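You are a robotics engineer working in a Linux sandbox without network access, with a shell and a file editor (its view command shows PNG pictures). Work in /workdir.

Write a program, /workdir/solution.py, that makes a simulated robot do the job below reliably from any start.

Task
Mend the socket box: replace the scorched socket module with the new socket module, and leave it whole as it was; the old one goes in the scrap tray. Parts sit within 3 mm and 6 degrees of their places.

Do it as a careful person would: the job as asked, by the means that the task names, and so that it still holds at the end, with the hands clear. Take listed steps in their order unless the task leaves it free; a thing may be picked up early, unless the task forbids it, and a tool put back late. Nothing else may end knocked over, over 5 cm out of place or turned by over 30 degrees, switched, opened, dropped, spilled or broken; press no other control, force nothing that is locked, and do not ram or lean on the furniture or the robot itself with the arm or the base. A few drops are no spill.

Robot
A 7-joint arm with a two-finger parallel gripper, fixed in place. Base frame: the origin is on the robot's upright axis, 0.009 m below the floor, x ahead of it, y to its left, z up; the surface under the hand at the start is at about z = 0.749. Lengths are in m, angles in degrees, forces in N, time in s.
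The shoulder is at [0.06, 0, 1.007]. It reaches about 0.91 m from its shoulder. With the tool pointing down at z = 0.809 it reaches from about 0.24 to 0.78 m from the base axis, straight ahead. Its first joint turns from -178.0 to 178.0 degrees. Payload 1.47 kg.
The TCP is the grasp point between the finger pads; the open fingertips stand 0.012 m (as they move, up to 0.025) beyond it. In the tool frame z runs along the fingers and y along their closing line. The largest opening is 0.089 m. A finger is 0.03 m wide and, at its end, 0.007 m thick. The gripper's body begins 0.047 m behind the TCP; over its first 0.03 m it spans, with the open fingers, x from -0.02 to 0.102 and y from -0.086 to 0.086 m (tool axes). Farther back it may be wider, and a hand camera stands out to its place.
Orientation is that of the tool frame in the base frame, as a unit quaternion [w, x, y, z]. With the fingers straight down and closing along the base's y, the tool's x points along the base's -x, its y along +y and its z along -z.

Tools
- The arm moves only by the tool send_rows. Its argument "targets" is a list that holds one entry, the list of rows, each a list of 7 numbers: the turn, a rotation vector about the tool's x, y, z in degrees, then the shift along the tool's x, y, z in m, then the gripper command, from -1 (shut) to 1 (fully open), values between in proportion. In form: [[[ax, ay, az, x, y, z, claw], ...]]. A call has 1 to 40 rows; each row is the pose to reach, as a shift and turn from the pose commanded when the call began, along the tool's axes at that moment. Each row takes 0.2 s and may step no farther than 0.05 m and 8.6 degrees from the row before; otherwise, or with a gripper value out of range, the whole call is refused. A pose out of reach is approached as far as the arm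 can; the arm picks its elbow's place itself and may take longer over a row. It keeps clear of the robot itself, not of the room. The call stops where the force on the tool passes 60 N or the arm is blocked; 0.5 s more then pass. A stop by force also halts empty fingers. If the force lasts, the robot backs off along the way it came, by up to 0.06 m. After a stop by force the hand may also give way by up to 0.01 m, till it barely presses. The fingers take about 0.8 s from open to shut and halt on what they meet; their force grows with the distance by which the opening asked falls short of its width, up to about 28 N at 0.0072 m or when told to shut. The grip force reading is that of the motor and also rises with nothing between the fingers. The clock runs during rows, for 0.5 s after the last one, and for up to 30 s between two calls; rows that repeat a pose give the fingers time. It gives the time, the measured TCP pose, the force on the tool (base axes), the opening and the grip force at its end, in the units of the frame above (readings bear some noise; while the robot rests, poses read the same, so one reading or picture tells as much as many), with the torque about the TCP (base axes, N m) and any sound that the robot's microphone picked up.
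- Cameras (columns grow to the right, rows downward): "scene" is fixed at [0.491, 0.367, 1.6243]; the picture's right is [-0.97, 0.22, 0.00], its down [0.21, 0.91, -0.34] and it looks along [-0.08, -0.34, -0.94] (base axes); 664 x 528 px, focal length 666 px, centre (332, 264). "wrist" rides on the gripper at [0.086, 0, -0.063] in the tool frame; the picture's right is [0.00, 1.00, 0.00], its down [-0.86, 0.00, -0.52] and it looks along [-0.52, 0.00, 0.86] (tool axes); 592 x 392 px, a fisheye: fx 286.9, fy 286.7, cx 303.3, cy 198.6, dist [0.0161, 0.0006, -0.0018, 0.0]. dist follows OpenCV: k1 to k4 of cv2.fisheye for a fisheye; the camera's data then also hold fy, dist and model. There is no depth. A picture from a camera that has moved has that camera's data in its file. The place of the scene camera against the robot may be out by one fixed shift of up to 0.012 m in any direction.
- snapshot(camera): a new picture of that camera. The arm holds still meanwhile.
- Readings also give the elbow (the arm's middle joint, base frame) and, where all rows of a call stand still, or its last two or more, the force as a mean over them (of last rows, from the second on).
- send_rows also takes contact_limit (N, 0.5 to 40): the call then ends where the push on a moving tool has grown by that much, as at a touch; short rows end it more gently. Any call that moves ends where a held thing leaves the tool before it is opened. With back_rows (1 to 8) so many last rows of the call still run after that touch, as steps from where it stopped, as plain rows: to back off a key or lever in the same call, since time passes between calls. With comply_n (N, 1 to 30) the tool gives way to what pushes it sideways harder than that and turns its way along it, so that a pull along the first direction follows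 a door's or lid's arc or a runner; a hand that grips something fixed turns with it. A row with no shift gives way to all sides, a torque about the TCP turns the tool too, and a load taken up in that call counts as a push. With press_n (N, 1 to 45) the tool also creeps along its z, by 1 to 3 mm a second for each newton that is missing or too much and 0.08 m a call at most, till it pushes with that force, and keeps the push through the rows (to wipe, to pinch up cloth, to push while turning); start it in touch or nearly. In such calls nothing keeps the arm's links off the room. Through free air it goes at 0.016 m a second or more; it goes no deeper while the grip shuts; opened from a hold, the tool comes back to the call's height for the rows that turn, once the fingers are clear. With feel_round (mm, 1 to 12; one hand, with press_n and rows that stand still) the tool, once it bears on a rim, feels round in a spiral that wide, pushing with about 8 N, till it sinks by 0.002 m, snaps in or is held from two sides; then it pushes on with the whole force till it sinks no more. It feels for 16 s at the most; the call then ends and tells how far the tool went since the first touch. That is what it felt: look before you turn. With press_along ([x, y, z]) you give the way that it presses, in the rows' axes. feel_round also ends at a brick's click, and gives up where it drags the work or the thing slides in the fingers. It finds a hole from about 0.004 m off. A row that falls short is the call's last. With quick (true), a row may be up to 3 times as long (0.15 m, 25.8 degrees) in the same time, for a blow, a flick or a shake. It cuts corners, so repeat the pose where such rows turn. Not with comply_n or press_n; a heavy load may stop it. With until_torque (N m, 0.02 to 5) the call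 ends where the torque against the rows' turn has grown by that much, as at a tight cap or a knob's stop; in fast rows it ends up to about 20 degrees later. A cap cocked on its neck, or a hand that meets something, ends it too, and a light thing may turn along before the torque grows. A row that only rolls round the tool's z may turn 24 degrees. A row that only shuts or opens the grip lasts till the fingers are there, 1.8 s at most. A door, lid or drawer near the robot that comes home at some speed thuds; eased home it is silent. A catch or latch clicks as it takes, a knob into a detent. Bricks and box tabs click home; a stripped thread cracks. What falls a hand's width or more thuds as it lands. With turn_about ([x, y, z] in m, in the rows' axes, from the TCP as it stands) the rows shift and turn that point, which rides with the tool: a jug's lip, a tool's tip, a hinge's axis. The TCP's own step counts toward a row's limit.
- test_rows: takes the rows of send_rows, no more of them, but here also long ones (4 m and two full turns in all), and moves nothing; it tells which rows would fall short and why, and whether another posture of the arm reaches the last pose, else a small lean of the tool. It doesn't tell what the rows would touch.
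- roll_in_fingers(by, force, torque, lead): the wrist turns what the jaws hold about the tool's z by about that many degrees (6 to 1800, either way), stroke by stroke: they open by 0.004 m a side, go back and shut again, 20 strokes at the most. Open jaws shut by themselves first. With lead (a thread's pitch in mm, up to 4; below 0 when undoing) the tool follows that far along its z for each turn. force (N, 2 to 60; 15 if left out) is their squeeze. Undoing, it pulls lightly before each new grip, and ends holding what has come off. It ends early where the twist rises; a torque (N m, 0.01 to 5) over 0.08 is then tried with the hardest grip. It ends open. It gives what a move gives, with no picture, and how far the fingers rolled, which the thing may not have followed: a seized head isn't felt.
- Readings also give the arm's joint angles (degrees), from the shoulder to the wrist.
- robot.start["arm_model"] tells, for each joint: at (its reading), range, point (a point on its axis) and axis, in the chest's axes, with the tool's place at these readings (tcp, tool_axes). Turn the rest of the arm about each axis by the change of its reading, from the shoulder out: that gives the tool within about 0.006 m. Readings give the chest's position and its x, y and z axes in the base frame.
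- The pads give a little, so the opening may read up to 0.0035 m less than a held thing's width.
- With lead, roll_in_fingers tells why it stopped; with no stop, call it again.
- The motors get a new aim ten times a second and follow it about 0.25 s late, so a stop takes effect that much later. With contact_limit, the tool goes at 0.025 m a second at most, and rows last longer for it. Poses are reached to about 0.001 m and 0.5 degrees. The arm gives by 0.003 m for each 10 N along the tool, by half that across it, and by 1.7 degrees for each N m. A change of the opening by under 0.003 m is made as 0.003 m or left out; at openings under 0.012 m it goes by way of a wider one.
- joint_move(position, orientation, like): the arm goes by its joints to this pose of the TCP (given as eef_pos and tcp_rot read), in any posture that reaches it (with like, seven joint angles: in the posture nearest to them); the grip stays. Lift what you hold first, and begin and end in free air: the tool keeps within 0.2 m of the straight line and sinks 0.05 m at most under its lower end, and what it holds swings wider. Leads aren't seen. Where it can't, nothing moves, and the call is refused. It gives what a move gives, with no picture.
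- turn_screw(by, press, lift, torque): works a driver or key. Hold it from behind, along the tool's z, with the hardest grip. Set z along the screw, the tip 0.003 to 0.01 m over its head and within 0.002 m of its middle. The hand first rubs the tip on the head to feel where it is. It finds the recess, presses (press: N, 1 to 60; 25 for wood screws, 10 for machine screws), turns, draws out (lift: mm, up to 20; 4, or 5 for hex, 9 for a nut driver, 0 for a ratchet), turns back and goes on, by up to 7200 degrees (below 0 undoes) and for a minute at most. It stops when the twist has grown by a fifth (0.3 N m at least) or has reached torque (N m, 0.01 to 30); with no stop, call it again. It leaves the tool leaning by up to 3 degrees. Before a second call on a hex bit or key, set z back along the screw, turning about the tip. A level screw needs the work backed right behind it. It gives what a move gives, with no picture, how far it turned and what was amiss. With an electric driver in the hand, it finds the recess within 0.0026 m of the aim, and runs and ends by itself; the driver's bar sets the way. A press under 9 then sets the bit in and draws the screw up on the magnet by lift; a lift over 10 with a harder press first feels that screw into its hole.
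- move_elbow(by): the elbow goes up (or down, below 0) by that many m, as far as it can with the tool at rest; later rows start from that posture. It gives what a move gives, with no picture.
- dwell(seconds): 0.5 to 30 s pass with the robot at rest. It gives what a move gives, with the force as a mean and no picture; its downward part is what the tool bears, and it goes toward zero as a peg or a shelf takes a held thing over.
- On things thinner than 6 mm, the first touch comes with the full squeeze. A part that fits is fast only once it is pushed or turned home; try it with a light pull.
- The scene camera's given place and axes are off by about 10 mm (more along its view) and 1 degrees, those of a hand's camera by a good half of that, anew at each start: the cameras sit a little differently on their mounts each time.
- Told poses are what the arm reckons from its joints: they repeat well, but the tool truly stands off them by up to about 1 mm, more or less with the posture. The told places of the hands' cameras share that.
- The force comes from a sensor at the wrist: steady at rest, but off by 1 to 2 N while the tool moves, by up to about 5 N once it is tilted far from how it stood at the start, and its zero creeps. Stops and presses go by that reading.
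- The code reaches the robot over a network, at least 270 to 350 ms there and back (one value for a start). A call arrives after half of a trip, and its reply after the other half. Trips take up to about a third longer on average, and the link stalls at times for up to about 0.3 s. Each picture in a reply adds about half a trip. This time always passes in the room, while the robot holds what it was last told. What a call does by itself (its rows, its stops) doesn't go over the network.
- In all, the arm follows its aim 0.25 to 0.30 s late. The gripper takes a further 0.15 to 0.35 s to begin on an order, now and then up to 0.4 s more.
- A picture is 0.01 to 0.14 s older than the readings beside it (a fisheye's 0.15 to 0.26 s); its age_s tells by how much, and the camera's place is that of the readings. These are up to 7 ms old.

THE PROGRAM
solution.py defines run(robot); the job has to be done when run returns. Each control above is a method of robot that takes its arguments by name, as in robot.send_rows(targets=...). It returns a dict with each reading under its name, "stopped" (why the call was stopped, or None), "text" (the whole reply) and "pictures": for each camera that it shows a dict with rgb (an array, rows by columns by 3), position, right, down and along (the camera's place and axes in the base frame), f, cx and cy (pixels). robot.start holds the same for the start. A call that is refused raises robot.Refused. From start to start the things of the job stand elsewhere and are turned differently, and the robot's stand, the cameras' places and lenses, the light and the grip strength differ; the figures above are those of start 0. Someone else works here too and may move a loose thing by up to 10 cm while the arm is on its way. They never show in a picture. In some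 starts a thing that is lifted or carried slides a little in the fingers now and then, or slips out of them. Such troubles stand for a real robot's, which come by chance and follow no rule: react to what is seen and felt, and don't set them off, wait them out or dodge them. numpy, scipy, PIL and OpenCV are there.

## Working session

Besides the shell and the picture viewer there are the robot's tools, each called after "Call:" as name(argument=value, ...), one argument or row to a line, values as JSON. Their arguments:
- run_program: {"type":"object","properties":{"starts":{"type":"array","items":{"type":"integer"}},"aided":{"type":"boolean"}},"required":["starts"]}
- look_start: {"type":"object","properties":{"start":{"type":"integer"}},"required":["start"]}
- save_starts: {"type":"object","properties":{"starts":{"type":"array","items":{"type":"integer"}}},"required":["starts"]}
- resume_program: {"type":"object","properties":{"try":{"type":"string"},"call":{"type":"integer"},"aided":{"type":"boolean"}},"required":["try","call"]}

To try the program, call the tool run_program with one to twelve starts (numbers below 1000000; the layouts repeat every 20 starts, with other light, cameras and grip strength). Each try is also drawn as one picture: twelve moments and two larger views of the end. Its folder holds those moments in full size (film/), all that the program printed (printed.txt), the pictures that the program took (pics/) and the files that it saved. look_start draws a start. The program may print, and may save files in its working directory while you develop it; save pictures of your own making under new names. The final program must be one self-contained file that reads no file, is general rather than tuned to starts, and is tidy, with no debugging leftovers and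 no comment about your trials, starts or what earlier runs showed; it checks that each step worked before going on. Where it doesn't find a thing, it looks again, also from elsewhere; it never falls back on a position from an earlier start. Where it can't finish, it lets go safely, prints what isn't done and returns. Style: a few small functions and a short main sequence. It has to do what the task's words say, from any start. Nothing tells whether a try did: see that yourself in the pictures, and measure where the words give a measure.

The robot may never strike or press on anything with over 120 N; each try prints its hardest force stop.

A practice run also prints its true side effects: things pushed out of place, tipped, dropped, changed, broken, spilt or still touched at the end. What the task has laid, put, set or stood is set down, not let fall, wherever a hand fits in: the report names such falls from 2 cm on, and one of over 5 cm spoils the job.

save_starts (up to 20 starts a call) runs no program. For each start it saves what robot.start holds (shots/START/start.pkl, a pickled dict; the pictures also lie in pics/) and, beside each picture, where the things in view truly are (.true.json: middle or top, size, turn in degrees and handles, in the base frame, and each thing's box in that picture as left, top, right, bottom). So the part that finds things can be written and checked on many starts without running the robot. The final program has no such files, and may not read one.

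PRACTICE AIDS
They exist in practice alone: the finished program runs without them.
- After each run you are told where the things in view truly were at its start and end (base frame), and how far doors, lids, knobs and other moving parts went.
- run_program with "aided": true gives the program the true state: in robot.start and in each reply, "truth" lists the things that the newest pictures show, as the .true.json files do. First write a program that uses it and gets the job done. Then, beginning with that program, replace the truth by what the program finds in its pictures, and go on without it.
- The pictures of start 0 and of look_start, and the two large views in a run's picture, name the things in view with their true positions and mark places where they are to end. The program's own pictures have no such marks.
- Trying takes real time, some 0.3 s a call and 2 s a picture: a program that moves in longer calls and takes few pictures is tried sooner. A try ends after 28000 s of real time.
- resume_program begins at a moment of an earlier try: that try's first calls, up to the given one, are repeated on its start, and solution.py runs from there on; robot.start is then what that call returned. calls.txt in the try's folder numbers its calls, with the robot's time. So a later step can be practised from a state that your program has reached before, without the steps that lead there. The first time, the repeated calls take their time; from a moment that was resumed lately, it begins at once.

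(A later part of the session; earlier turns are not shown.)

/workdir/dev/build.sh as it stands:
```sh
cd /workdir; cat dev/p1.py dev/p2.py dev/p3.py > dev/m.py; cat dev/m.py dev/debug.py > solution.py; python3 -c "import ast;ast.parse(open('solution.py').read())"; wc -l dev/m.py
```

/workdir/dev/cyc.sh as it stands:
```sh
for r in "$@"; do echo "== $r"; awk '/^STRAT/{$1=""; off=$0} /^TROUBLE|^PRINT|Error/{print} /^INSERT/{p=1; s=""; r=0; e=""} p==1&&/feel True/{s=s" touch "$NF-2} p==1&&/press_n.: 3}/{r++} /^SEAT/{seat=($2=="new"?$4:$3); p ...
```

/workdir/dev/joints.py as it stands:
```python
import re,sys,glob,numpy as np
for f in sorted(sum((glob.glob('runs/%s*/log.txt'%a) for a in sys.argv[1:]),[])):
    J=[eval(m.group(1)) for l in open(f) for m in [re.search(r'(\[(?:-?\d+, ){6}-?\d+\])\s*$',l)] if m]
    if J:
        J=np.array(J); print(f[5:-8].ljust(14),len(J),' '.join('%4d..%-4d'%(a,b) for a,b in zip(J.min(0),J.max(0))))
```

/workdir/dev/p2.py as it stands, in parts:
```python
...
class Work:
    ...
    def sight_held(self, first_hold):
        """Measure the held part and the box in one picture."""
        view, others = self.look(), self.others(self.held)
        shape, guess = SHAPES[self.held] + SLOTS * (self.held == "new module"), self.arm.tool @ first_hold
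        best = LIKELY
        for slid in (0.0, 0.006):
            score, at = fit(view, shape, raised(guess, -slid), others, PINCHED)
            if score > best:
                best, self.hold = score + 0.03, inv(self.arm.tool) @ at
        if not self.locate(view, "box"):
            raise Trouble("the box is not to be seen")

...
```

```bash
cd /workdir && sh dev/cyc.sh 035_start9 035_start11 035_start13 035_start14 | sed 's/new module/M/; s/LIMIT at /L/'; python3 dev/joints.py 035
```

```text
== 035_start9
PRINT Setback: a part slipped in the fingers.
PRINT Setback: the M is not where it was.
  touch 9.51 rubs 0 seat 4.0 top 6.11 snap 33 end 0.2 [584.4, -120.6, 815.9] y-94.1
 M [0. 0.]  touch 9.21 rubs 0 seat 3.5 top 5.57 snap 37 end 0.1 [584.3, -121.4, 815.8] y-93.9
 M [-0.9 1.2]  touch 9.45 rubs 0 seat 4.2 top 6.16 snap 37 end 0.2 [584.2, -120.8, 816.0] y-93.5
 M [-0. -0.]  touch 10.1 rubs 0 seat 4.1 top 5.91 snap 33 end 0.5 [584.0, -121.0, 815.8] y-93.4
 M [ 0.9 -0.2]  touch 9.86 rubs 0 seat 4.6 top 6.66 snap 37 end 1.1 [583.6, -120.6, 815.3] y-93.3
 M [ 0. -0.]  touch 9.64 rubs 0 seat 4.6 top 6.22 snap 37 end 0.7 [583.8, -120.6, 815.6] y-93.1
 M [0.7 0.1]  touch 9.99 rubs 0 seat 4.4 top 6.45 snap 33 L76 end 0.4 [582.9, -120.9, 815.5] y-93.0
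 M [-0. 0.]  touch 10.09 rubs 0 seat 4.2 top 5.64 snap 33 end 0.3 [582.4, -121.1, 815.8] y-92.9
 M [-0.5 -0.1]  touch 9.46 rubs 0 seat 4.1 top 6.79 snap 33 end 1.4 [582.3, -120.7, 814.9] y-92.9
 M [-0. -0.]  touch 9.15 rubs 0 seat 3.5 top 5.6 snap 37 L60 end 0.5 [581.9, -120.0, 815.7] y-93.0
 M [-0.8 -0.6]  touch 12.47 rubs 7 seat 5.3 top 6.13 snap 33 end 0.3 [581.7, -120.9, 815.7] y-92.9
  touch 4.97 rubs 2 seat 1.5 top 1.05 snap  end 1.1 [581.9, -120.8, 815.7] y-92.9
 frame [ 0. -0.]  touch -0.18 rubs 0 seat 0.0 top 0.33 snap  end 0.3 [581.6, -120.8, 816.1] y-92.9
 frame [-0. 1.2]  touch -0.22 rubs 0 seat 0.0 top 0.55 snap  end 0.5 [581.2, -121.0, 816.0] y-92.9
 frame [0. 0.]  touch 5.2 rubs 7 seat 1.3 top 0.5 snap  end 0.5 [580.8, -120.9, 815.8] y-92.8
 frame [ 0.1 -0.6]  touch 5 rubs 8 seat 1.5 top 0.89 snap  end 0.9 [581.1, -121.2, 816.0] y-92.7
 frame [-0. 0.]  touch 5.04 rubs 2 seat 1.5 top 0.56 snap  end 0.6 [581.1, -120.7, 815.6] y-92.8
 frame [ 0. -1.]  touch 5.21 rubs 8 seat 2.3 top 1.71 snap  end 1.7 [580.6, -121.2, 815.3] y-92.8
 frame [0. 0.]  touch 4.48 rubs 5 seat 0.0 top 0.21 snap  end 0.2 [581.1, -121.3, 816.3] y-92.7
 frame [0.3 1.1]  touch 5.03 rubs 11 seat 0.0 top 0.2 snap  end 0.2 [581.1, -121.4, 816.2] y-92.8
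== 035_start11
  touch 9.8 rubs 0 seat 4.3 top 5.85 snap 37 end 0.3 [555.6, 399.1, 819.4] y-54.2
 M [0. 0.]  touch 10.48 rubs 0 seat 3.5 top 5.61 snap 37 L82 end 0.2 [554.6, 398.9, 819.6] y-54.6
 M [-0.9 1.2]  touch 9.86 rubs 0 seat 3.8 top 5.63 snap 37 end 0.2 [555.4, 398.9, 819.5] y-54.4
 M [-0. -0.]  touch 9.54 rubs 0 seat 3.7 top 5.98 snap 37 end 0.5 [554.4, 397.3, 819.4] y-54.5
 M [ 0.9 -0.2]  touch 15.57 rubs 2 seat 3.6 top 6.3 snap 37 end 0.8 [553.8, 396.7, 819.1] y-54.8
 M [ 0. -0.]  touch 9.21 rubs 0 seat 3.5 top 5.96 snap 37 end 0.4 [552.9, 395.1, 819.2] y-54.8
 M [0.7 0.1]  touch 9.68 rubs 0 seat 4.2 top 5.78 snap 37 end 0.7 [552.8, 395.3, 819.3] y-54.9
 M [-0. 0.]  touch 10.34 rubs 0 seat 4.4 top 6.28 snap 37 end 0.8 [552.3, 394.4, 819.1] y-55.2
 M [-0.5 -0.1]  touch 9.7 rubs 0 seat 3.5 top 5.99 snap 37 L60 end 0.5 [550.8, 393.3, 819.3] y-55.2
 M [-0. -0.]  touch 9.58 rubs 0 seat 4.8 top 6.32 snap 37 end 0.5 [550.1, 391.2, 819.4] y-55.4
 M [-0.8 -0.6]  touch 10.83 rubs 0 seat 3.7 top 6.02 snap 37 L69 end 0.4 [550.3, 391.5, 819.4] y-55.1
  touch 1.19 rubs 0 seat 1.2 top 1.75 snap 10 end 0.7 [549.6, 391.4, 819.4] y-55.0
 frame [ 0. -0.]  touch 4.73 rubs 1 seat 0.0 top 0.71 snap  end 0.7 [549.7, 389.8, 819.4] y-55.0
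 frame [-0. 1.2]  touch 4.57 rubs 17 seat 1.8 top 1.99 snap 10 end 1.0 [550.1, 389.4, 819.0] y-55.0
 frame [0. 0.]  touch 4.99 rubs 7 seat 0.0 top 0.64 snap  end 0.6 [549.8, 389.6, 819.5] y-55.1
 frame [ 0.1 -0.6]  touch 1.56 rubs 0 seat 1.6 top 1.26 snap  end 1.3 [550.2, 388.8, 819.1] y-55.0
 frame [-0. 0.]  touch 5.56 rubs 2 seat 1.7 top 1.15 snap  end 1.1 [550.5, 388.8, 819.3] y-54.9
 frame [ 0. -1.]  touch 5.33 rubs 8 seat 1.3 top 1.98 snap 10 end 0.7 [551.1, 388.2, 819.3] y-54.8
 frame [0. 0.]  touch 4.41 rubs 1 seat 1.8 top 1.88 snap 10 end 0.7 [551.4, 387.3, 819.2] y-54.9
 frame [0.3 1.1]  touch 0.43 rubs 0 seat 0.4 top 1.83 snap 10 end 0.7 [551.3, 386.6, 819.4] y-54.8
== 035_start13
PRINT Setback: the old module is not where it was.
  touch 11.09 rubs 2 seat 4.7 top 6.28 snap 33 end 0.8 [542.0, -239.2, 808.3] y-102.9
 M [0. 0.]  touch 10 rubs 0 seat 4.6 top 6.64 snap 33 end 1.0 [541.5, -240.1, 808.2] y-103.1
TROUBLE the M does not go in
 M [-0.9 1.2]  touch 9.85 rubs 0 seat 4.5 top 7.1 snap 33 L63 end 0.9 [541.1, -240.6, 808.2] y-103.1
 M [-0. -0.]  touch 10.75 rubs 0 seat 3.8 top 6.04 snap 33 end 0.6 [541.4, -240.1, 808.2] y-103.1
 M [ 0.9 -0.2]  touch 10.86 rubs 0 seat 3.9 top 5.99 snap 33 end 0.9 [541.1, -239.6, 808.2] y-103.2
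 M [ 0. -0.]  touch 10.58 rubs 0 seat 3.8 top 6.67 snap 33 L69 end 1.0 [540.7, -239.6, 808.0] y-103.2
 M [0.7 0.1]  touch 9.68 rubs 0 seat 4.0 top 6.03 snap 33 L83 end 0.5 [540.9, -239.2, 808.3] y-103.1
 M [-0. 0.]  touch 10.38 rubs 0 seat 4.3 top 6.57 snap 33 end 0.6 [540.5, -240.1, 808.4] y-102.9
 M [-0.5 -0.1]  touch 10.49 rubs 0 seat 4.6 top 6.53 snap 33 end 0.5 [540.6, -240.2, 808.4] y-102.8
 M [-0. -0.]  touch 9.7 rubs 0 seat 4.3 top 6.42 snap 33 end 0.8 [539.9, -241.4, 808.2] y-102.8
 M [-0.8 -0.6]  touch 9.83 rubs 0 seat 4.3 top 6.04 snap 33 end 0.5 [539.6, -242.4, 808.5] y-102.4
  touch 1.97 rubs 0 seat 2.0 top 1.93 snap 16 end 1.8 [539.7, -242.3, 808.3] y-102.4
 frame [ 0. -0.]  touch 5.09 rubs 4 seat 2.0 top 2.09 snap 16 end 1.8 [539.6, -242.3, 808.3] y-102.3
 frame [-0. 1.2]  touch 1.08 rubs 0 seat 1.1 top 1.84 snap 16 end 1.5 [539.6, -242.0, 808.7] y-102.3
 frame [0. 0.]  touch 4.61 rubs 7 seat 1.7 top 1.52 snap 16 end 0.8 [539.3, -242.4, 808.8] y-102.3
 frame [ 0.1 -0.6]  touch 5.59 rubs 2 seat 2.4 top 2.42 snap 16 end 1.5 [539.5, -242.3, 808.0] y-102.3
 frame [-0. 0.]  touch 5.04 rubs 7 seat 2.0 top 2.26 snap 16 end 1.9 [539.6, -242.5, 808.1] y-102.3
 frame [ 0. -1.]  touch 5.59 rubs 13 seat 1.8 top 2.03 snap 16 end 1.4 [539.7, -242.6, 808.4] y-102.3
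 frame [0. 0.]  touch 5.22 rubs 6 seat 1.8 top 2.03 snap 16 end 1.4 [540.1, -242.5, 808.4] y-102.3
 frame [0.3 1.1]  touch 1.14 rubs 0 seat 1.1 top 1.87 snap 16 end 1.6 [539.4, -242.3, 808.5] y-102.3
== 035_start14
PRINT Setback: the M is not where it was.
  touch 9.73 rubs 0 seat 4.4 top 6.17 snap 28 end 0.9 [506.7, 498.9, 820.9] y-45.2
 M [0. 0.]  touch 9.53 rubs 0 seat 4.5 top 6.1 snap 28 end 0.9 [506.4, 498.8, 820.7] y-45.1
 M [-0.9 1.2]  touch 15.87 rubs 16 seat 4.0 top 6.19 snap 28 end 1.1 [506.0, 498.4, 820.7] y-45.1
 M [-0. -0.]  touch 9.9 rubs 0 seat 4.3 top 5.98 snap 28 end 0.7 [505.6, 497.8, 821.0] y-45.1
 M [ 0.9 -0.2]  touch 10.26 rubs 0 seat 4.2 top 6.43 snap 28 end 0.9 [504.9, 496.9, 820.8] y-45.2
 M [ 0. -0.]  touch 9.42 rubs 0 seat 3.5 top 6.13 snap 28 end 0.9 [504.5, 496.6, 820.8] y-45.2
 M [0.7 0.1]  touch 9.77 rubs 0 seat 4.1 top 5.8 snap 28 L60 end 0.4 [503.0, 495.7, 821.1] y-45.5
 M [-0. 0.]  touch 9.32 rubs 0 seat 4.0 top 6.53 snap 28 L60 end 0.8 [501.5, 495.6, 820.6] y-45.4
 M [-0.5 -0.1]  touch 9.82 rubs 0 seat 4.3 top 6.64 snap 28 L60 end 1.1 [501.6, 495.4, 820.4] y-45.3
 M [-0. -0.]  touch 10.67 rubs 0 seat 4.5 top 6.37 snap 28 end 1.0 [501.1, 496.0, 820.7] y-45.3
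 M [-0.8 -0.6]  touch 11.82 rubs 1 seat 4.8 top 6.91 snap 28 L60 end 1.3 [500.6, 495.1, 820.2] y-45.3
  touch 4.94 rubs 3 seat 1.8 top 2.31 snap 22 end 1.3 [500.6, 495.1, 820.7] y-45.3
TROUBLE a part slipped in the fingers
PRINT Setback: a part slipped in the fingers.
PRINT Setback: a part slipped in the fingers.
PRINT Setback: the fingers missed the frame.
PRINT Setback: the frame is not where it was.
PRINT Setback: the frame is not where it was.
PRINT Setback: the frame is not where it was.
PRINT Setback: a part slipped in the fingers.
PRINT Setback: the fingers missed the frame.
035_start11    820   -1..69     -4..54    -26..44     65..135   -67..42      9..80   -105..145 
035_start13    853  -95..12    -30..42    -30..52     93..151   -71..29     22..78   -142..138 
035_start14    718   13..85    -30..63    -18..40     48..148   -43..40     23..86   -103..141 
035_start9     791  -57..25    -34..59    -28..50     61..151   -79..33     23..86   -129..157 
```

```bash
cd /workdir && sh dev/build.sh && wc -l dev/m.py && cat dev/p3.py
```

```text
1007 dev/m.py
1007 dev/m.py


# ---------------------------------------------------------------- getting to know the bench

def persist(work, step, *arguments, tries=3):
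    """Do a step; after a setback lift the hand clear and begin anew."""
    for work.setbacks in range(tries):
        try:
            if work.setbacks and work.arm.tool[2, 3] < work.bench + 0.17:
                work.arm.move(raised(work.arm.tool, HOVER))
            return step(work, *arguments)
        except Trouble as trouble:
            print(f"Setback: {trouble}.")
    raise Failure("too many setbacks")


def spot_box(work):
    """Find the box roughly, moving the arm about if it is not in sight."""
    views = [View(work.robot.start["pictures"][camera]) for camera in ("wrist", "scene")]
    for angle in (15, 55, -25, -60):
        if any(work.locate(view, "box") for view in views):
            return
        work.arm.swing(lookout(pose(yaw=angle)[:3, 0] * 0.5))
        views = [work.look(), View(work.robot.snapshot(camera="scene")["pictures"]["scene"])]
    raise Failure("the box is not to be seen")


def calibrate(work, sightings, height=None):
    """Work out the box's pose and how the wrist camera sits, from the edges in several views."""
    x, y, z = work.at["box"][:3, 3]
    box = pose((x, y, height or z), yaw_of(work.at["box"]))
    play = np.array([0.02, 0.02, 0.0001 if height else 0.02, 0.1, 0.1, 20])

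    def place(view, x):
        return box @ twist(x[:6] * play), view.told @ twist(x[6:] * MOUNTED)
    best = adjust(sightings, place, adjust(sightings, place, np.zeros(12), 5), 1)
    work.at["box"], work.mount = box @ twist(best[:6] * play), twist(best[6:] * MOUNTED)
    work.bench = work.foot("box")[2, 3]


def measure_box(work):
    """Look at the box from several sides and touch its top."""
    arm, sightings = work.arm, []
    arm.opening = OPEN
    arm.swing(lookout(work.at["box"][:3, 3]))
    for stance in (None, (180, 35), (180, 0), (0, 0), (-90, 0)):
        if stance:
            arm.move(work.at["box"] @ tool_pose((0, 0, 0.045), *stance))
        view = work.find("box")
        shape, others = work.shape("box"), work.others("box")
        sightings.append(view.edges(shape, fit(view, shape, work.at["box"], others, PROPPED)[1], others, 2))
        calibrate(work, sightings)
    top = work.at["box"] @ MODULE.press
    arm.grip(0.0)
    if not arm.feel(raised(top, -0.008)) or (arm.tool - top)[2, 3] > 0.008:
        raise Trouble("the box is not where it was seen")
    calibrate(work, sightings, (work.at["box"] + arm.tool - top)[2, 3])
    work.flat = FIXTURES
    arm.move(raised(top, HOVER))


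def odd_spots(work, view):
    """The points around the box that show neither bare bench nor a known thing."""
    points = grid(work.foot("box")[:3, 3], 0.45, 0.004)
    seen = view.shows(work.others(None), points.reshape(-1, 3)).reshape(points.shape[:2])
    colours = view.colours(view.project(points)) + 10
    bare = np.median(colours[seen], 0)
    odd = seen & ((norm(unit(colours) - unit(bare), axis=2) > 0.075) | (colours.sum(2) < 0.45 * bare.sum()))
    odd = cv2.morphologyEx(np.uint8(odd), cv2.MORPH_OPEN, np.ones((3, 3)))
    return points[::2, ::2][odd[::2, ::2] > 0]


def survey(work):
    """Find the tray, the new module and the bare parts of the bench."""
    work.arm.opening = OPEN
    work.travel(lookout(apply(work.at["box"], np.array([0.04, -0.05, 0]))))
    view = work.find("tray")
    work.find("new module", view)
    work.clutter = odd_spots(work, view)


# ---------------------------------------------------------------- choosing grips and places

# How a part is handled at its seat: the tool's pose and opening to hold it and to press on it, and
# the heights over the seat at which it is still free, has entered, and stands straight by itself.
Part = namedtuple("Part", "grip width press spread free entered steady")
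FRAME = Part(tool_pose((0, 0, 0.002), 0, 0, 0.06), 0.06,
             tool_pose((0, 0, 0.015), -90, 0, OPEN), OPEN, 0.009, 0.003, 0.0035)
# Only a corner of each finger fits on a module without pinching its neighbours.
MODULE = Part(tool_pose((-0.0093, 0, 0.0108), 0, 35), 0.048,
              tool_pose((0, 0, 0.017), -90, 0, 0.0), 0.0, 0.021, 0.011, 0.0065)
PARTS = {"frame": FRAME, "old module": MODULE, "new module": MODULE}
Move = namedtuple("Move", "cost tool width place target")


def awkwardness(work, tool, width, points, floor):
    """The cost of a tool pose by the arm's reach and by what stands near the open hand."""
    hand = [(fingers(width + 0.012) + BODY, tool)]
    lowest = tool[2, 3] + min(np.minimum(s.low * tool[2, :3], s.high * tool[2, :3]).sum() for s in hand[0][0])
    if strain(tool) == np.inf or lowest < floor + 0.003:
        return np.inf
    gap = clearance(hand, points[points[:, 2] > floor + 0.003])
    low, tall = (clearance(hand, work.clutter + height * UP) < 0.004 for height in (0.012, 0.1))
    return strain(tool) + max(12 - 1000 * gap, 0) + 15 * low + tall if gap > 0.0015 else np.inf


def grips(work, name):
    """Ways to pinch a part as it lies: (cost, tool pose, width, whether it suits the seat)."""
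    at, part = work.pose_of(name), PARTS[name]
    if at[2, 2] > 0.9:
        yield from ((0, at @ pose(yaw=turn) @ part.grip, part.width, True) for turn in (0, 180))
    if name in work.seated:
        return
    pieces = [SHAPES[name]] + ([[bar] for bar in walls(WHITE, 52, 30, 12, 8.5, 0, 15)] if part is FRAME else [])
    for piece, turn, lean, back in product(pieces, range(0, 360, 90), (0, 15, 30, 55), (0, 0.006)):
        foot, size = footing(piece, at)
        width = size[0 if turn % 180 else 1]
        height = max(0.0035 + 0.015 * np.sin(np.radians(lean)), size[2] / 2 - 0.006)
        tool = foot @ tool_pose(height * UP, turn, lean, min(width, OPEN)) @ pose(-back * UP)
        local = inv(work.at["box"]) @ tool
        room_to_lean = local[1, 3] < -0.1 and abs(local[1, 1]) > 0.9
        if width < 0.07 and (lean < 45 or room_to_lean):
            yield 1 + lean / 20 + 500 * back + 100 * abs(width - part.width), tool, width, False


def free_spots(work, name, points):
    """Spots of bare bench between the robot and the box, with their costs."""
    points, liked = np.vstack([points, work.clutter])[:, :2], -0.2 if name == "frame" else 0.02
    spots = []
    for x, y in product(np.arange(-0.22, 0.23, 0.04), (-0.165, -0.2)):
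        spot = apply(work.foot("box"), np.array([x, y, 0]))
        room = norm(points - spot[:2], axis=1).min()
        spots.append((10 * abs(x - liked) - 10 * y + 200 * max(0.09 - room, 0), spot))
    return sorted(spots, key=lambda spot: spot[0])[:5]


def targets(work, name, hold, spot):
    """Poses for a held part on a spot, square to the box, which leave the hand pointing down."""
    box = work.at["box"]
    for face, turn in product(FACES, range(0, 360, 90)):
        turned = pose(yaw=yaw_of(box) + turn) @ face
        tool = turned @ inv(hold)
        if abs(tool[:3, 1] @ box[:3, 1]) > 0.9 and -38 < lean_of(tool) < 52:
            yield stood(SHAPES[name], turned, spot)


def moves(work, name, goal):
    """Ways to take a part to its goal, or to the bench for a better grip, with their costs."""
    points, tool_now, box = work.obstacles(name), work.arm.tool, work.at["box"]
    places = [("bench", *spot) for spot in free_spots(work, name, points)]
    places += [("tray", 0, work.floor(work.at["tray"][:3, 3])[1])] * (goal == "tray")
    at = tool_now @ work.hold if work.held else work.pose_of(name)
    floor = footing(SHAPES[name], at)[0][2, 3]
    for cost, tool, width, suits in [(0, tool_now, work.arm.pinch, False)] if work.held else grips(work, name):
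        lying = not work.held and name not in work.seated
        cost += awkwardness(work, tool, width, points, floor) if lying else min(strain(tool), 50)
        cost += abs(wrist_turn(tool) - wrist_turn(tool_now)) / 200
        hold = inv(tool) @ at
        options = [(strain(raised(box @ inv(hold), 0.06)), "box", box)] * (suits and goal == "box")
        for place, extra, spot in places if cost < np.inf else ():
            for target in targets(work, name, hold, spot):
                still_to_do = 0 if place == goal else 20 * (2 - target[2, 2])
                options.append((extra + still_to_do + awkwardness(work, target @ inv(hold), width, points, spot[2]),
                                place, target))
        for extra, place, target in options:
            turning = abs(wrist_turn(target @ inv(hold)) - wrist_turn(tool)) / 150
            yield Move(cost + extra + turning, tool, width, place, target)


# ---------------------------------------------------------------- handling the parts

def rock_loose(arm, seat):
    """Rock a gripped part out of the box, pulling with less than the block's weight."""
    start, pivot, pull = arm.tool, raised(seat, -0.005), 7.0
    for axis in np.eye(6)[[4, 3] * 8]:
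        tilts = (1.5, 3, 3, 1.5, 0, -1.5, -3, -3, -1.5, 0)
        arm.push(pull, UP, [pivot @ twist(tilt * axis) @ inv(pivot) @ arm.tool for tilt in tilts])
        pull += 0.25
        if (arm.tool - start)[2, 3] > 0.017:
            if arm.force[2] > -4:
                return
            arm.feel(start)
            pull *= 0.7
    raise Trouble("a part does not come loose")


def pick(work, name, move):
    arm, host = work.arm, "box" if name in work.seated else name
    arm.opening = move.width + 0.012
    tool = work.hover(host, move.tool)
    arm.move(raised(tool, 0.8 * HOVER))
    if arm.feel(tool) and (arm.tool - tool)[2, 3] > 0.003:
        raise Trouble(f"the fingers met something beside the {name}")
    arm.grip(0.0)
    work.held, work.hold = name, inv(arm.tool) @ work.pose_of(name)
    work.seated.pop(name, None)
    try:
        if abs(arm.pinch - move.width) > 0.005:
            raise Trouble(f"the fingers missed the {name}")
        if host == "box" or arm.feel(raised(tool, 0.008), 6):
            rock_loose(arm, arm.tool @ work.hold)
    except Trouble:
        recover(work, name)
        raise
    arm.move(raised(tool, HOVER))


def release(work):
    """Open the fingers, rise, and note where the part was left."""
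    arm, name = work.arm, work.held
    work.at[name], work.held = arm.tool @ work.hold, None
    arm.grip(min(arm.width + 0.014, OPEN))
    arm.move(raised(arm.tool, HOVER))


def recover(work, name):
    """Give up a grip that has failed, and see where the part is now."""
    release(work)
    work.arm.grip(OPEN)
    work.find(name)
    off = inv(work.at["box"]) @ work.at[name]
    if norm(off[:2, 3]) < 0.003 and off[2, 3] < PARTS[name].entered and np.abs(off.diagonal()).min() > 0.98:
        work.seat(name)


def set_down(work, name, move):
    arm, tool = work.arm, move.target @ inv(work.hold)
    if move.place == "tray":
        tool = raised(work.hover("tray", raised(tool, 0.05)), -0.05)
    work.travel(raised(tool, HOVER))
    for force in (3, 8):
        if not arm.feel(raised(tool, -0.015), force):
            raise Trouble(f"the {name} found no footing")
        if (arm.tool - tool)[2, 3] < 0.01:
            break
    release(work)


def insert(work, name):
    """Lower the held part into its seat by sight and feel, deep enough to stand straight."""
    arm, part, first_hold = work.arm, PARTS[name], work.hold

    def over_seat(height):
        return raised(work.at["box"], height) @ inv(work.hold)

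    def below(height):
        return lambda: (arm.tool - over_seat(height))[2, 3] < 0
    work.travel(over_seat(HOVER))
    work.sight_held(first_hold)
    for slack in (0.0, 0.0007, 0.0014):
        arm.feel(over_seat(part.free + 0.002))
        work.sight_held(first_hold)
        arm.feel(over_seat(part.free))
        arm.feel(over_seat(-0.002), 3, 0.0013)
        if arm.rub(below(part.entered + slack)):
            arm.bear_down((8, 12, 16, 19), below(part.steady - 0.001))
            if below(part.steady + slack)():
                release(work)
                work.seat(name)
                return
    raise Trouble(f"the {name} does not go in")


def shift(work, name, goal):
    """Take a part one grip nearer to its goal; tells whether it is there."""
    if work.held and not work.arm.pinch:
        recover(work, name)
    if goal == "box" and name in work.seated:
        return True
    ways = [move for move in moves(work, name, goal) if move.cost < np.inf]
    if not ways:
        raise Trouble(f"there is no way to take the {name} to the {goal}")
    variety = np.random.default_rng(work.setbacks)
    move = min(ways, key=lambda way: way.cost + variety.uniform(0, max(work.setbacks - 1, 0)))
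    if not work.held:
        pick(work, name, move)
    if move.place == "box":
        insert(work, name)
    else:
        set_down(work, name, move)
    return move.place == goal


def bring(work, name, goal):
    """Take a part to the "bench", the "tray" or the "box", with as many grips as that needs."""
    if not any(persist(work, shift, name, goal, tries=8) for _ in range(8)):
        raise Failure(f"the {name} could not be taken to the {goal}")


def press(work, name):
    """Press a part home with the fingertips, as it would slide in the grip."""
    arm, part = work.arm, PARTS[name]
    arm.opening = part.spread
    tool = work.hover("box", work.at["box"] @ part.press)
    arm.feel(raised(tool, 0.7 * HOVER))
    arm.feel(raised(tool, -0.003))
    arm.bear_down((10, 16, 22, 28, 33, 37, 41, 45, 45),
                  lambda: arm.snapped() or not -0.003 < (arm.tool - tool)[2, 3] < part.entered + 0.002)
    work.seated[name] = (arm.tool - tool)[2, 3]
    arm.move(raised(tool, HOVER))


def install(work, name):
    """Put a part in its seat; it has to snap in and lie at its depth, or it is taken out again."""
    for attempt in range(3):
        if attempt:
            bring(work, name, "bench")
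        work.arm.heard = ""
        bring(work, name, "box")
        persist(work, press, name)
        if work.arm.snapped() and abs(work.seated[name]) < 0.0025:
            return
    raise Failure(f"the {name} does not snap in")


def is_in_tray(work, name):
    work.find(name)
    return (np.abs((inv(work.at["tray"]) @ work.foot(name))[:3, 3]) < (0.04, 0.055, 0.02)).all()


def scrap(work, name):
    for _ in range(3):
        bring(work, name, "tray")
        if persist(work, is_in_tray, name):
            return
    raise Failure(f"the {name} does not stay in the tray")


def withdraw(work):
    """Set down whatever is still held, and lift the hand clear."""
    if work.arm.pinch:
        work.arm.feel(raised(work.arm.tool, -0.12))
        release(work)
    work.arm.send(line(work.arm.tool, raised(work.arm.tool, 0.08)))


def run(robot):
    work = Work(robot)
    steps = [("find the box", persist, spot_box),
             ("measure the box", persist, measure_box),
             ("find the other things", persist, survey),
             ("take the cover frame off", bring, "frame", "bench"),
             ("put the scorched module in the scrap tray", scrap, "old module"),
             ("fit the new module", install, "new module"),
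             ("put the cover frame back", install, "frame")]
    try:
        while steps:
            _, action, *arguments = steps[0]
            action(work, *arguments)
            steps.pop(0)
        print("The socket box is mended.")
    except (Failure, robot.Refused) as failure:
        print(f"Stopped: {failure}. Not done: {'; '.join(step[0] for step in steps)}.")
        if work.held:
            with suppress(Failure, robot.Refused):
                bring(work, work.held, "bench")
    with suppress(Trouble, robot.Refused):
        withdraw(work)
```

```bash
cd /workdir && cat dev/p2.py
```

```text
# ---------------------------------------------------------------- the arm

OPEN = 0.0888
BENCH_HEIGHT = 0.749   # only a first guess; the cameras and a touch give the true one
SHOULDER = np.array([0.06, 0.0, 1.007])
BODY = [solid(WHITE, 40, 55, -320, -47), solid(BLACK, 52, 22, -110, -50, 52)]


def tool_pose(tip, heading, lean=0.0, width=0.048):
    """Fingertips at tip, the hand leaning toward heading, its camera on the other side."""
    return pose(tip, heading, 180 + lean) @ pose(-tip_reach(width) * UP)


def lean_of(tool):
    return np.degrees(np.arctan2(tool[2, 0], -tool[2, 2]))


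def bearing(m):
    return np.degrees(np.arctan2(m[1, 3] - SHOULDER[1], m[0, 3] - SHOULDER[0]))


def wrist_turn(tool):
    """The heading, counted from the last joint's stop."""
    return (yaw_of(tool) - bearing(tool)) % 360


def strain(tool):
    """The cost of a pose that comes near the ends of the arm's reach or of the wrist's turn."""
    way = tool[:3, 3] - 0.247 * tool[:3, 2] - SHOULDER
    stretch = np.hypot(way @ tool[:3, 2], norm(np.cross(way, tool[:3, 2])) - 0.076)
    worst = max((stretch - 0.6) / 0.042, (abs(wrist_turn(tool) - 180) - 130) / 30, 0)
    return 2 * worst + 50 * max(0.42 - norm(tool[:2, 3]), 0) if worst < 1 else np.inf


def line(start, goal, step=0.03):
    """Rows on a straight way that turns round the side which the wrist allows."""
    headings = [bearing(m) + wrist_turn(m) for m in (start, goal)]
    first, last = (pose(yaw=-h) @ pose(-m[:3, 3]) @ m for h, m in zip(headings, (start, goal)))
    way, turn, tilt = (goal - start)[:3, 3], headings[1] - headings[0], turn_of(inv(first) @ last)
    count = int(max(norm(way) / step, (abs(turn) + norm(tilt)) / 7.5)) + 1
    return [pose(start[:3, 3] + s * way, headings[0] + s * turn) @ first @ twist([0, 0, 0, *s * tilt])
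            for s in np.arange(1, count + 1) / count]


def upright(tool):
    """A pose near this one in which the hand can turn freely."""
    at = tool[:3, 3].copy()
    at[:2] = unit(at[:2]) * np.clip(norm(at[:2]), 0.42, 0.6)
    return pose(at, yaw_of(tool), 180)


def lookout(point):
    """A pose from which the wrist camera looks down on a point of the bench."""
    tip = unit(point[:2]) * np.clip(norm(point[:2]) - 0.04, 0.4, 0.74)
    return tool_pose([*tip, BENCH_HEIGHT + 0.23], bearing(pose(point)) + 180, 25)


def clearance(things, points):
    """The least distance between points and (shape, pose) pairs."""
    gaps = [1.0]
    for shape, at in things:
        local = np.ascontiguousarray(apply(inv(at), points).T)
        gaps += [norm(local - local.clip(s.low[:, None], s.high[:, None]), axis=0).min(initial=1) for s in shape]
    return min(gaps)


class Arm:
    """Moves the tool and keeps the latest readings."""

    def __init__(self, robot):
        self.robot, self.opening, self.pinch, self.heard = robot, OPEN, 0.0, ""
        self.note(robot.start)

    def note(self, reply, aim=None):
        """Keep the readings. Rows count from the pose last commanded, which is only felt roughly."""
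        self.tool = rigid(reply["eef_pos"], Rotation.from_quat(np.roll(reply["tcp_rot"], -1)))
        self.width, self.squeeze = reply["width"], reply["grip_force"]
        self.force, self.joints = reply["wrist_force"], reply["joint angles"]
        self.heard += str(reply.get("heard", ""))
        miss = np.eye(4) if aim is None else inv(self.tool) @ aim
        trust = 0.7 * (norm(miss[:3, 3]) < 0.003 and norm(turn_of(miss)) < 1.5)
        self.aim = self.tool @ twist(trust * np.array([*miss[:3, 3], *turn_of(miss)]))

    def snapped(self):
        return self.heard.rfind("snap") > self.heard.rfind("pop")

    def twisted(self):
        return abs(self.joints[2]) > 65 or abs(self.joints[4]) > 100

    def rows(self, poses):
        steps = [inv(self.aim) @ m for m in poses]
        return [np.array([[*turn_of(s), *s[:3, 3], 2 * self.opening / OPEN - 1] for s in steps]).tolist()]

    def send(self, poses, **options):
        """Go through the poses; tells whether the arm was stopped on the way."""
        reply = self.robot.send_rows(targets=self.rows(poses), **options)
        self.note(reply, None if reply["stopped"] or "press_n" in options else poses[-1])
        if self.pinch and (self.width < self.pinch - 0.004 or "left the tool" in reply["text"]):
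            self.grip(0.0)
            raise Trouble("a part slipped in the fingers")
        return bool(reply["stopped"])

    def grip(self, opening):
        """Set the opening; pinch is then the width of what is held, or 0."""
        self.opening, self.pinch = opening, 0.0
        self.send([self.aim] * 2)
        if opening == 0 and self.width > 0.004 and self.squeeze > 8:
            self.pinch = self.width

    def move(self, goal):
        """Go straight to a pose, in shorter legs where a joint would run out, keeping the elbow up."""
        leg = 22
        while leg > 3:
            path = line(self.tool, goal)
            short = "would fall short" in self.robot.test_rows(targets=self.rows(path[:leg]))
            if not short and self.send(path[:leg]):
                raise Trouble("the arm met something")
            if short or (len(path) > 5 and 40 < abs(self.joints[2]) < 90):
                self.note(self.robot.move_elbow(by=0.3))
            if short:
                leg = leg * 3 // 5
            elif len(path) <= leg:
                return
        raise Trouble("a pose is out of reach")

    def swing(self, goal):
        """Go to a pose high over the bench by the joints, ending with the elbow up."""
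        turn = np.roll(Rotation.from_matrix(goal[:3, :3]).as_quat(), 1)
        like = [float(bearing(goal)), 20, 0, 120, 0, 45, float(180 - wrist_turn(goal))]
        try:
            self.note(self.robot.joint_move(position=goal[:3, 3].tolist(), orientation=turn.tolist(), like=like))
        except self.robot.Refused as refusal:
            raise Trouble("a pose is out of reach") from refusal

    def feel(self, goal, force=4.0, step=0.003):
        """Go slowly toward a pose; tells whether the tool touched something."""
        return self.send(line(self.tool, goal, step)[:40], contact_limit=force)

    def push(self, force, way, poses, **options):
        self.send(poses, press_n=force, press_along=(way @ self.tool[:3, :3]).tolist(), **options)

    def bear_down(self, forces, done):
        """Push down ever harder until it is done, then ease off by steps so as to drag nothing."""
        for force in forces:
            if not done():
                self.push(force, -UP, [self.aim] * 6, comply_n=2)
        for force in np.arange(1, self.force[2] - 2, 7)[::-1]:
            self.push(float(force), -UP, [self.aim] * 6, comply_n=2)

    def rub(self, done):
        """Slide along a small spiral, bearing down lightly, until it is done."""
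        for angle in 225 * np.sqrt(np.arange(1, 19)):
            if not done():
                self.push(3, -UP, [pose(0.0011 * pose(yaw=angle)[:3, 0]) @ self.aim] * 2)
        return done()


# ---------------------------------------------------------------- where things are

HOVER = 0.04
SURE, LIKELY, FAINT = 0.6, 0.4, 0.28   # how well a model fits a picture
LOOKOUTS = ((0.15, -0.15), (0.15, 0.1), (-0.15, 0.1), (-0.15, -0.15), (0.0, -0.2), (0.0, 0.0))


class Work:
    """Knows where the things are, looks for them, and takes the hand around them."""

    def __init__(self, robot):
        self.robot, self.arm, self.mount = robot, Arm(robot), np.eye(4)
        self.camera_to_tool = inv(View(robot.start["pictures"]["wrist"]).told) @ self.arm.tool
        self.at = {}                                       # poses of the things that stand about
        self.seated = {"frame": 0.0, "old module": 0.0}    # parts in the box, and how proud they are
        self.held = self.hold = None                       # the part in the hand, and its pose there
        self.bench, self.clutter, self.flat, self.setbacks = BENCH_HEIGHT, np.zeros((0, 3)), (), 0

    def shape(self, name):
        parts = self.seated.items() if name == "box" else ()
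        return SHAPES[name] + [s._replace(low=s.low + proud * UP, high=s.high + proud * UP)
                               for part, proud in parts for s in SHAPES[part]]

    def seat(self, name):
        """From now on the part counts as a piece of the box."""
        self.seated[name] = max((self.at.pop(name) - self.at["box"])[2, 3], 0)

    def pose_of(self, name):
        return raised(self.at["box"], self.seated[name]) if name in self.seated else self.at[name]

    def foot(self, name):
        return footing(self.shape(name), self.at[name])[0]

    def standing(self, but=None):
        return [(self.shape(name), at) for name, at in self.at.items() if name not in (but, self.held)]

    def in_hand(self, tool, but=None):
        held = [(SHAPES[self.held], tool @ self.hold)] if self.held not in (None, but) else []
        return [(fingers(self.arm.width), tool)] + held

    def others(self, name):
        return self.standing(name) + self.in_hand(self.arm.tool, name)

    def look(self):
        """A new wrist view; its place also tells where the tool has come to rest."""
        view = View(self.robot.snapshot(camera="wrist")["pictures"]["wrist"], self.mount)
        self.arm.tool = view.told @ self.camera_to_tool
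        return view

    def floor(self, point, bearers=FIXTURES):
        """The colour of the surface below a point, and the spot on it."""
        above = np.array([*point[:2], self.bench + 1])
        depth, colour, _ = cast([(self.shape(name), self.at[name]) for name in bearers], above, -UP[None])
        return colour[0], above - min(depth[0], 1) * UP

    def guesses(self, view, name):
        """Sets of poses to try: where the thing was, around there, then all over the picture."""
        shape, (faces, bearers) = self.shape(name), (FACES[:1], ()) if name in FIXTURES else (FACES[:4], FIXTURES)

        def around(point, radius, bearers=bearers):
            return match(view, shape, faces, *self.floor(point, bearers), radius)
        if name in self.at:
            yield [levelled(shape, self.at[name], self.floor(self.foot(name)[:3, 3], bearers)[1])]
            yield [self.at[name]] + around(self.at[name][:3, 3], 0.04)[:4]
        tried = []
        for hit in around(view.eye, 1.1 * (view.eye[2] - self.bench), ()):
            if len(tried) < 5 and all(norm(hit[:3, 3] - point) > 0.04 for point in tried):
                tried.append(hit[:3, 3])
                yield around(hit[:3, 3], 0.03)[:4]
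        if bearers:
            yield around(self.at["tray"][:3, 3], 0.06)[:4]
            yield around(apply(self.at["box"], np.array([0, -0.05, 0])), 0.14)[:4]

    def locate(self, view, name, needed=LIKELY):
        """Seek a thing in one picture; away from its old place it has to fit as well as needed."""
        shape, others, best, found = self.shape(name), self.others(name), FAINT, None
        before = self.at.get(name, np.eye(4))
        plays = [(RESTING, 0.0)] + [(PROPPED, 0.1)] * (name not in self.flat)
        for guesses in self.guesses(view, name):
            for guess, (play, doubt) in product(guesses, plays):
                score, at = fit(view, shape, guess, others, play)
                if score - doubt > best and (score > needed or norm((at - before)[:3, 3]) < 0.012):
                    best, found = score - doubt, at
            if best > SURE:
                break
        if found is None:
            return False
        turned_round = name not in ("box", "old module") and np.trace(inv(before)[:2] @ found[:, :2]) < 0
        self.at[name] = found @ pose(yaw=180 * turned_round)
        return True

    def find(self, name, view=None):
        """Look for a thing, if need be from other places; gives the view that shows it."""
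        points = [apply(self.at["box"], np.array([x, y, 0])) for x, y in LOOKOUTS]
        last = [self.at[name][:3, 3]] if name in self.at else []
        view = view or self.look()
        for needed, point in product((SURE, 0.5, LIKELY), last + points):
            if self.locate(view, name, needed):
                return view
            self.arm.opening = 0.0 if self.held else OPEN
            self.travel(lookout(point))
            view = self.look()
        raise Failure(f"the {name} is not to be seen")

    def sight_held(self, first_hold):
        """Measure the held part and the box in one picture."""
        view, others = self.look(), self.others(self.held)
        shape, guess = SHAPES[self.held] + SLOTS * (self.held == "new module"), self.arm.tool @ first_hold
        best = LIKELY
        for slid in (0.0, 0.006):
            score, at = fit(view, shape, raised(guess, -slid), others, PINCHED)
            if score > best:
                best, self.hold = score + 0.03, inv(self.arm.tool) @ at
        if not self.locate(view, "box"):
            raise Trouble("the box is not to be seen")

    def obstacles(self, but=None):
        """Points all over the tops of the things."""
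        things, sky = self.standing(but), self.at["box"][:3, 3] + 20 * UP
        rays = unit(grid(self.foot("box")[:3, 3], 0.36, 0.004).reshape(-1, 3) - sky)
        depth = cast(things, sky, rays)[0]
        return sky + rays[depth < np.inf] * depth[depth < np.inf, None]

    def cross(self, goal):
        """Go up as far as needed to clear everything, across, and down to the goal."""
        start, points = self.arm.tool, self.obstacles()
        turning = abs(wrist_turn(goal) - wrist_turn(start)) > 70
        for level in min(start[2, 3], goal[2, 3]) + np.arange(0, 0.2, 0.02):
            first, last = (raised(m, max(level - m[2, 3], 0)) for m in (start, goal))
            stops = [first, upright(first), upright(last), last] if turning else [first, last]
            swept = [thing for a, b in zip(stops, stops[1:]) for m in line(a, b, 0.015)
                     for thing in self.in_hand(m) + [(BODY, m)]]
            if clearance(swept, points) > (0.04 if turning else 0.015):
                break
        for before, stop in zip([start] + stops, stops + [goal]):
            if not np.allclose(before, stop, atol=0.005):
                self.arm.move(stop)

    def travel(self, goal):
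        """Cross to the goal, first straightening out the arm high up if it has wound itself."""
        if self.arm.twisted() and (self.setbacks or not self.held):
            aloft = raised(upright(self.arm.tool), self.bench + 0.23 - self.arm.tool[2, 3])
            self.cross(aloft)
            self.arm.swing(aloft)
        self.cross(goal)

    def hover(self, name, tool):
        """Go over a tool pose at a thing and look at the thing again; gives the corrected pose."""
        offset = inv(self.at[name]) @ tool
        self.travel(raised(tool, HOVER))
        view = self.find(name)
        if name == "new module" and self.at[name][2, 2] > 0.9:
            fits = [fit(view, SHAPES[name] + SLOTS, self.at[name] @ pose(yaw=turn), self.others(name), RESTING)
                    for turn in (0, 180)]
            self.at[name] = max(fits, key=lambda found: found[0])[1]
        off = inv(self.arm.tool) @ raised(self.at[name] @ offset, HOVER)
        if norm(off[:3, 3]) > 0.01 or norm(turn_of(off)) > 10:
            raise Trouble(f"the {name} is not where it was")
        return self.at[name] @ offset
```

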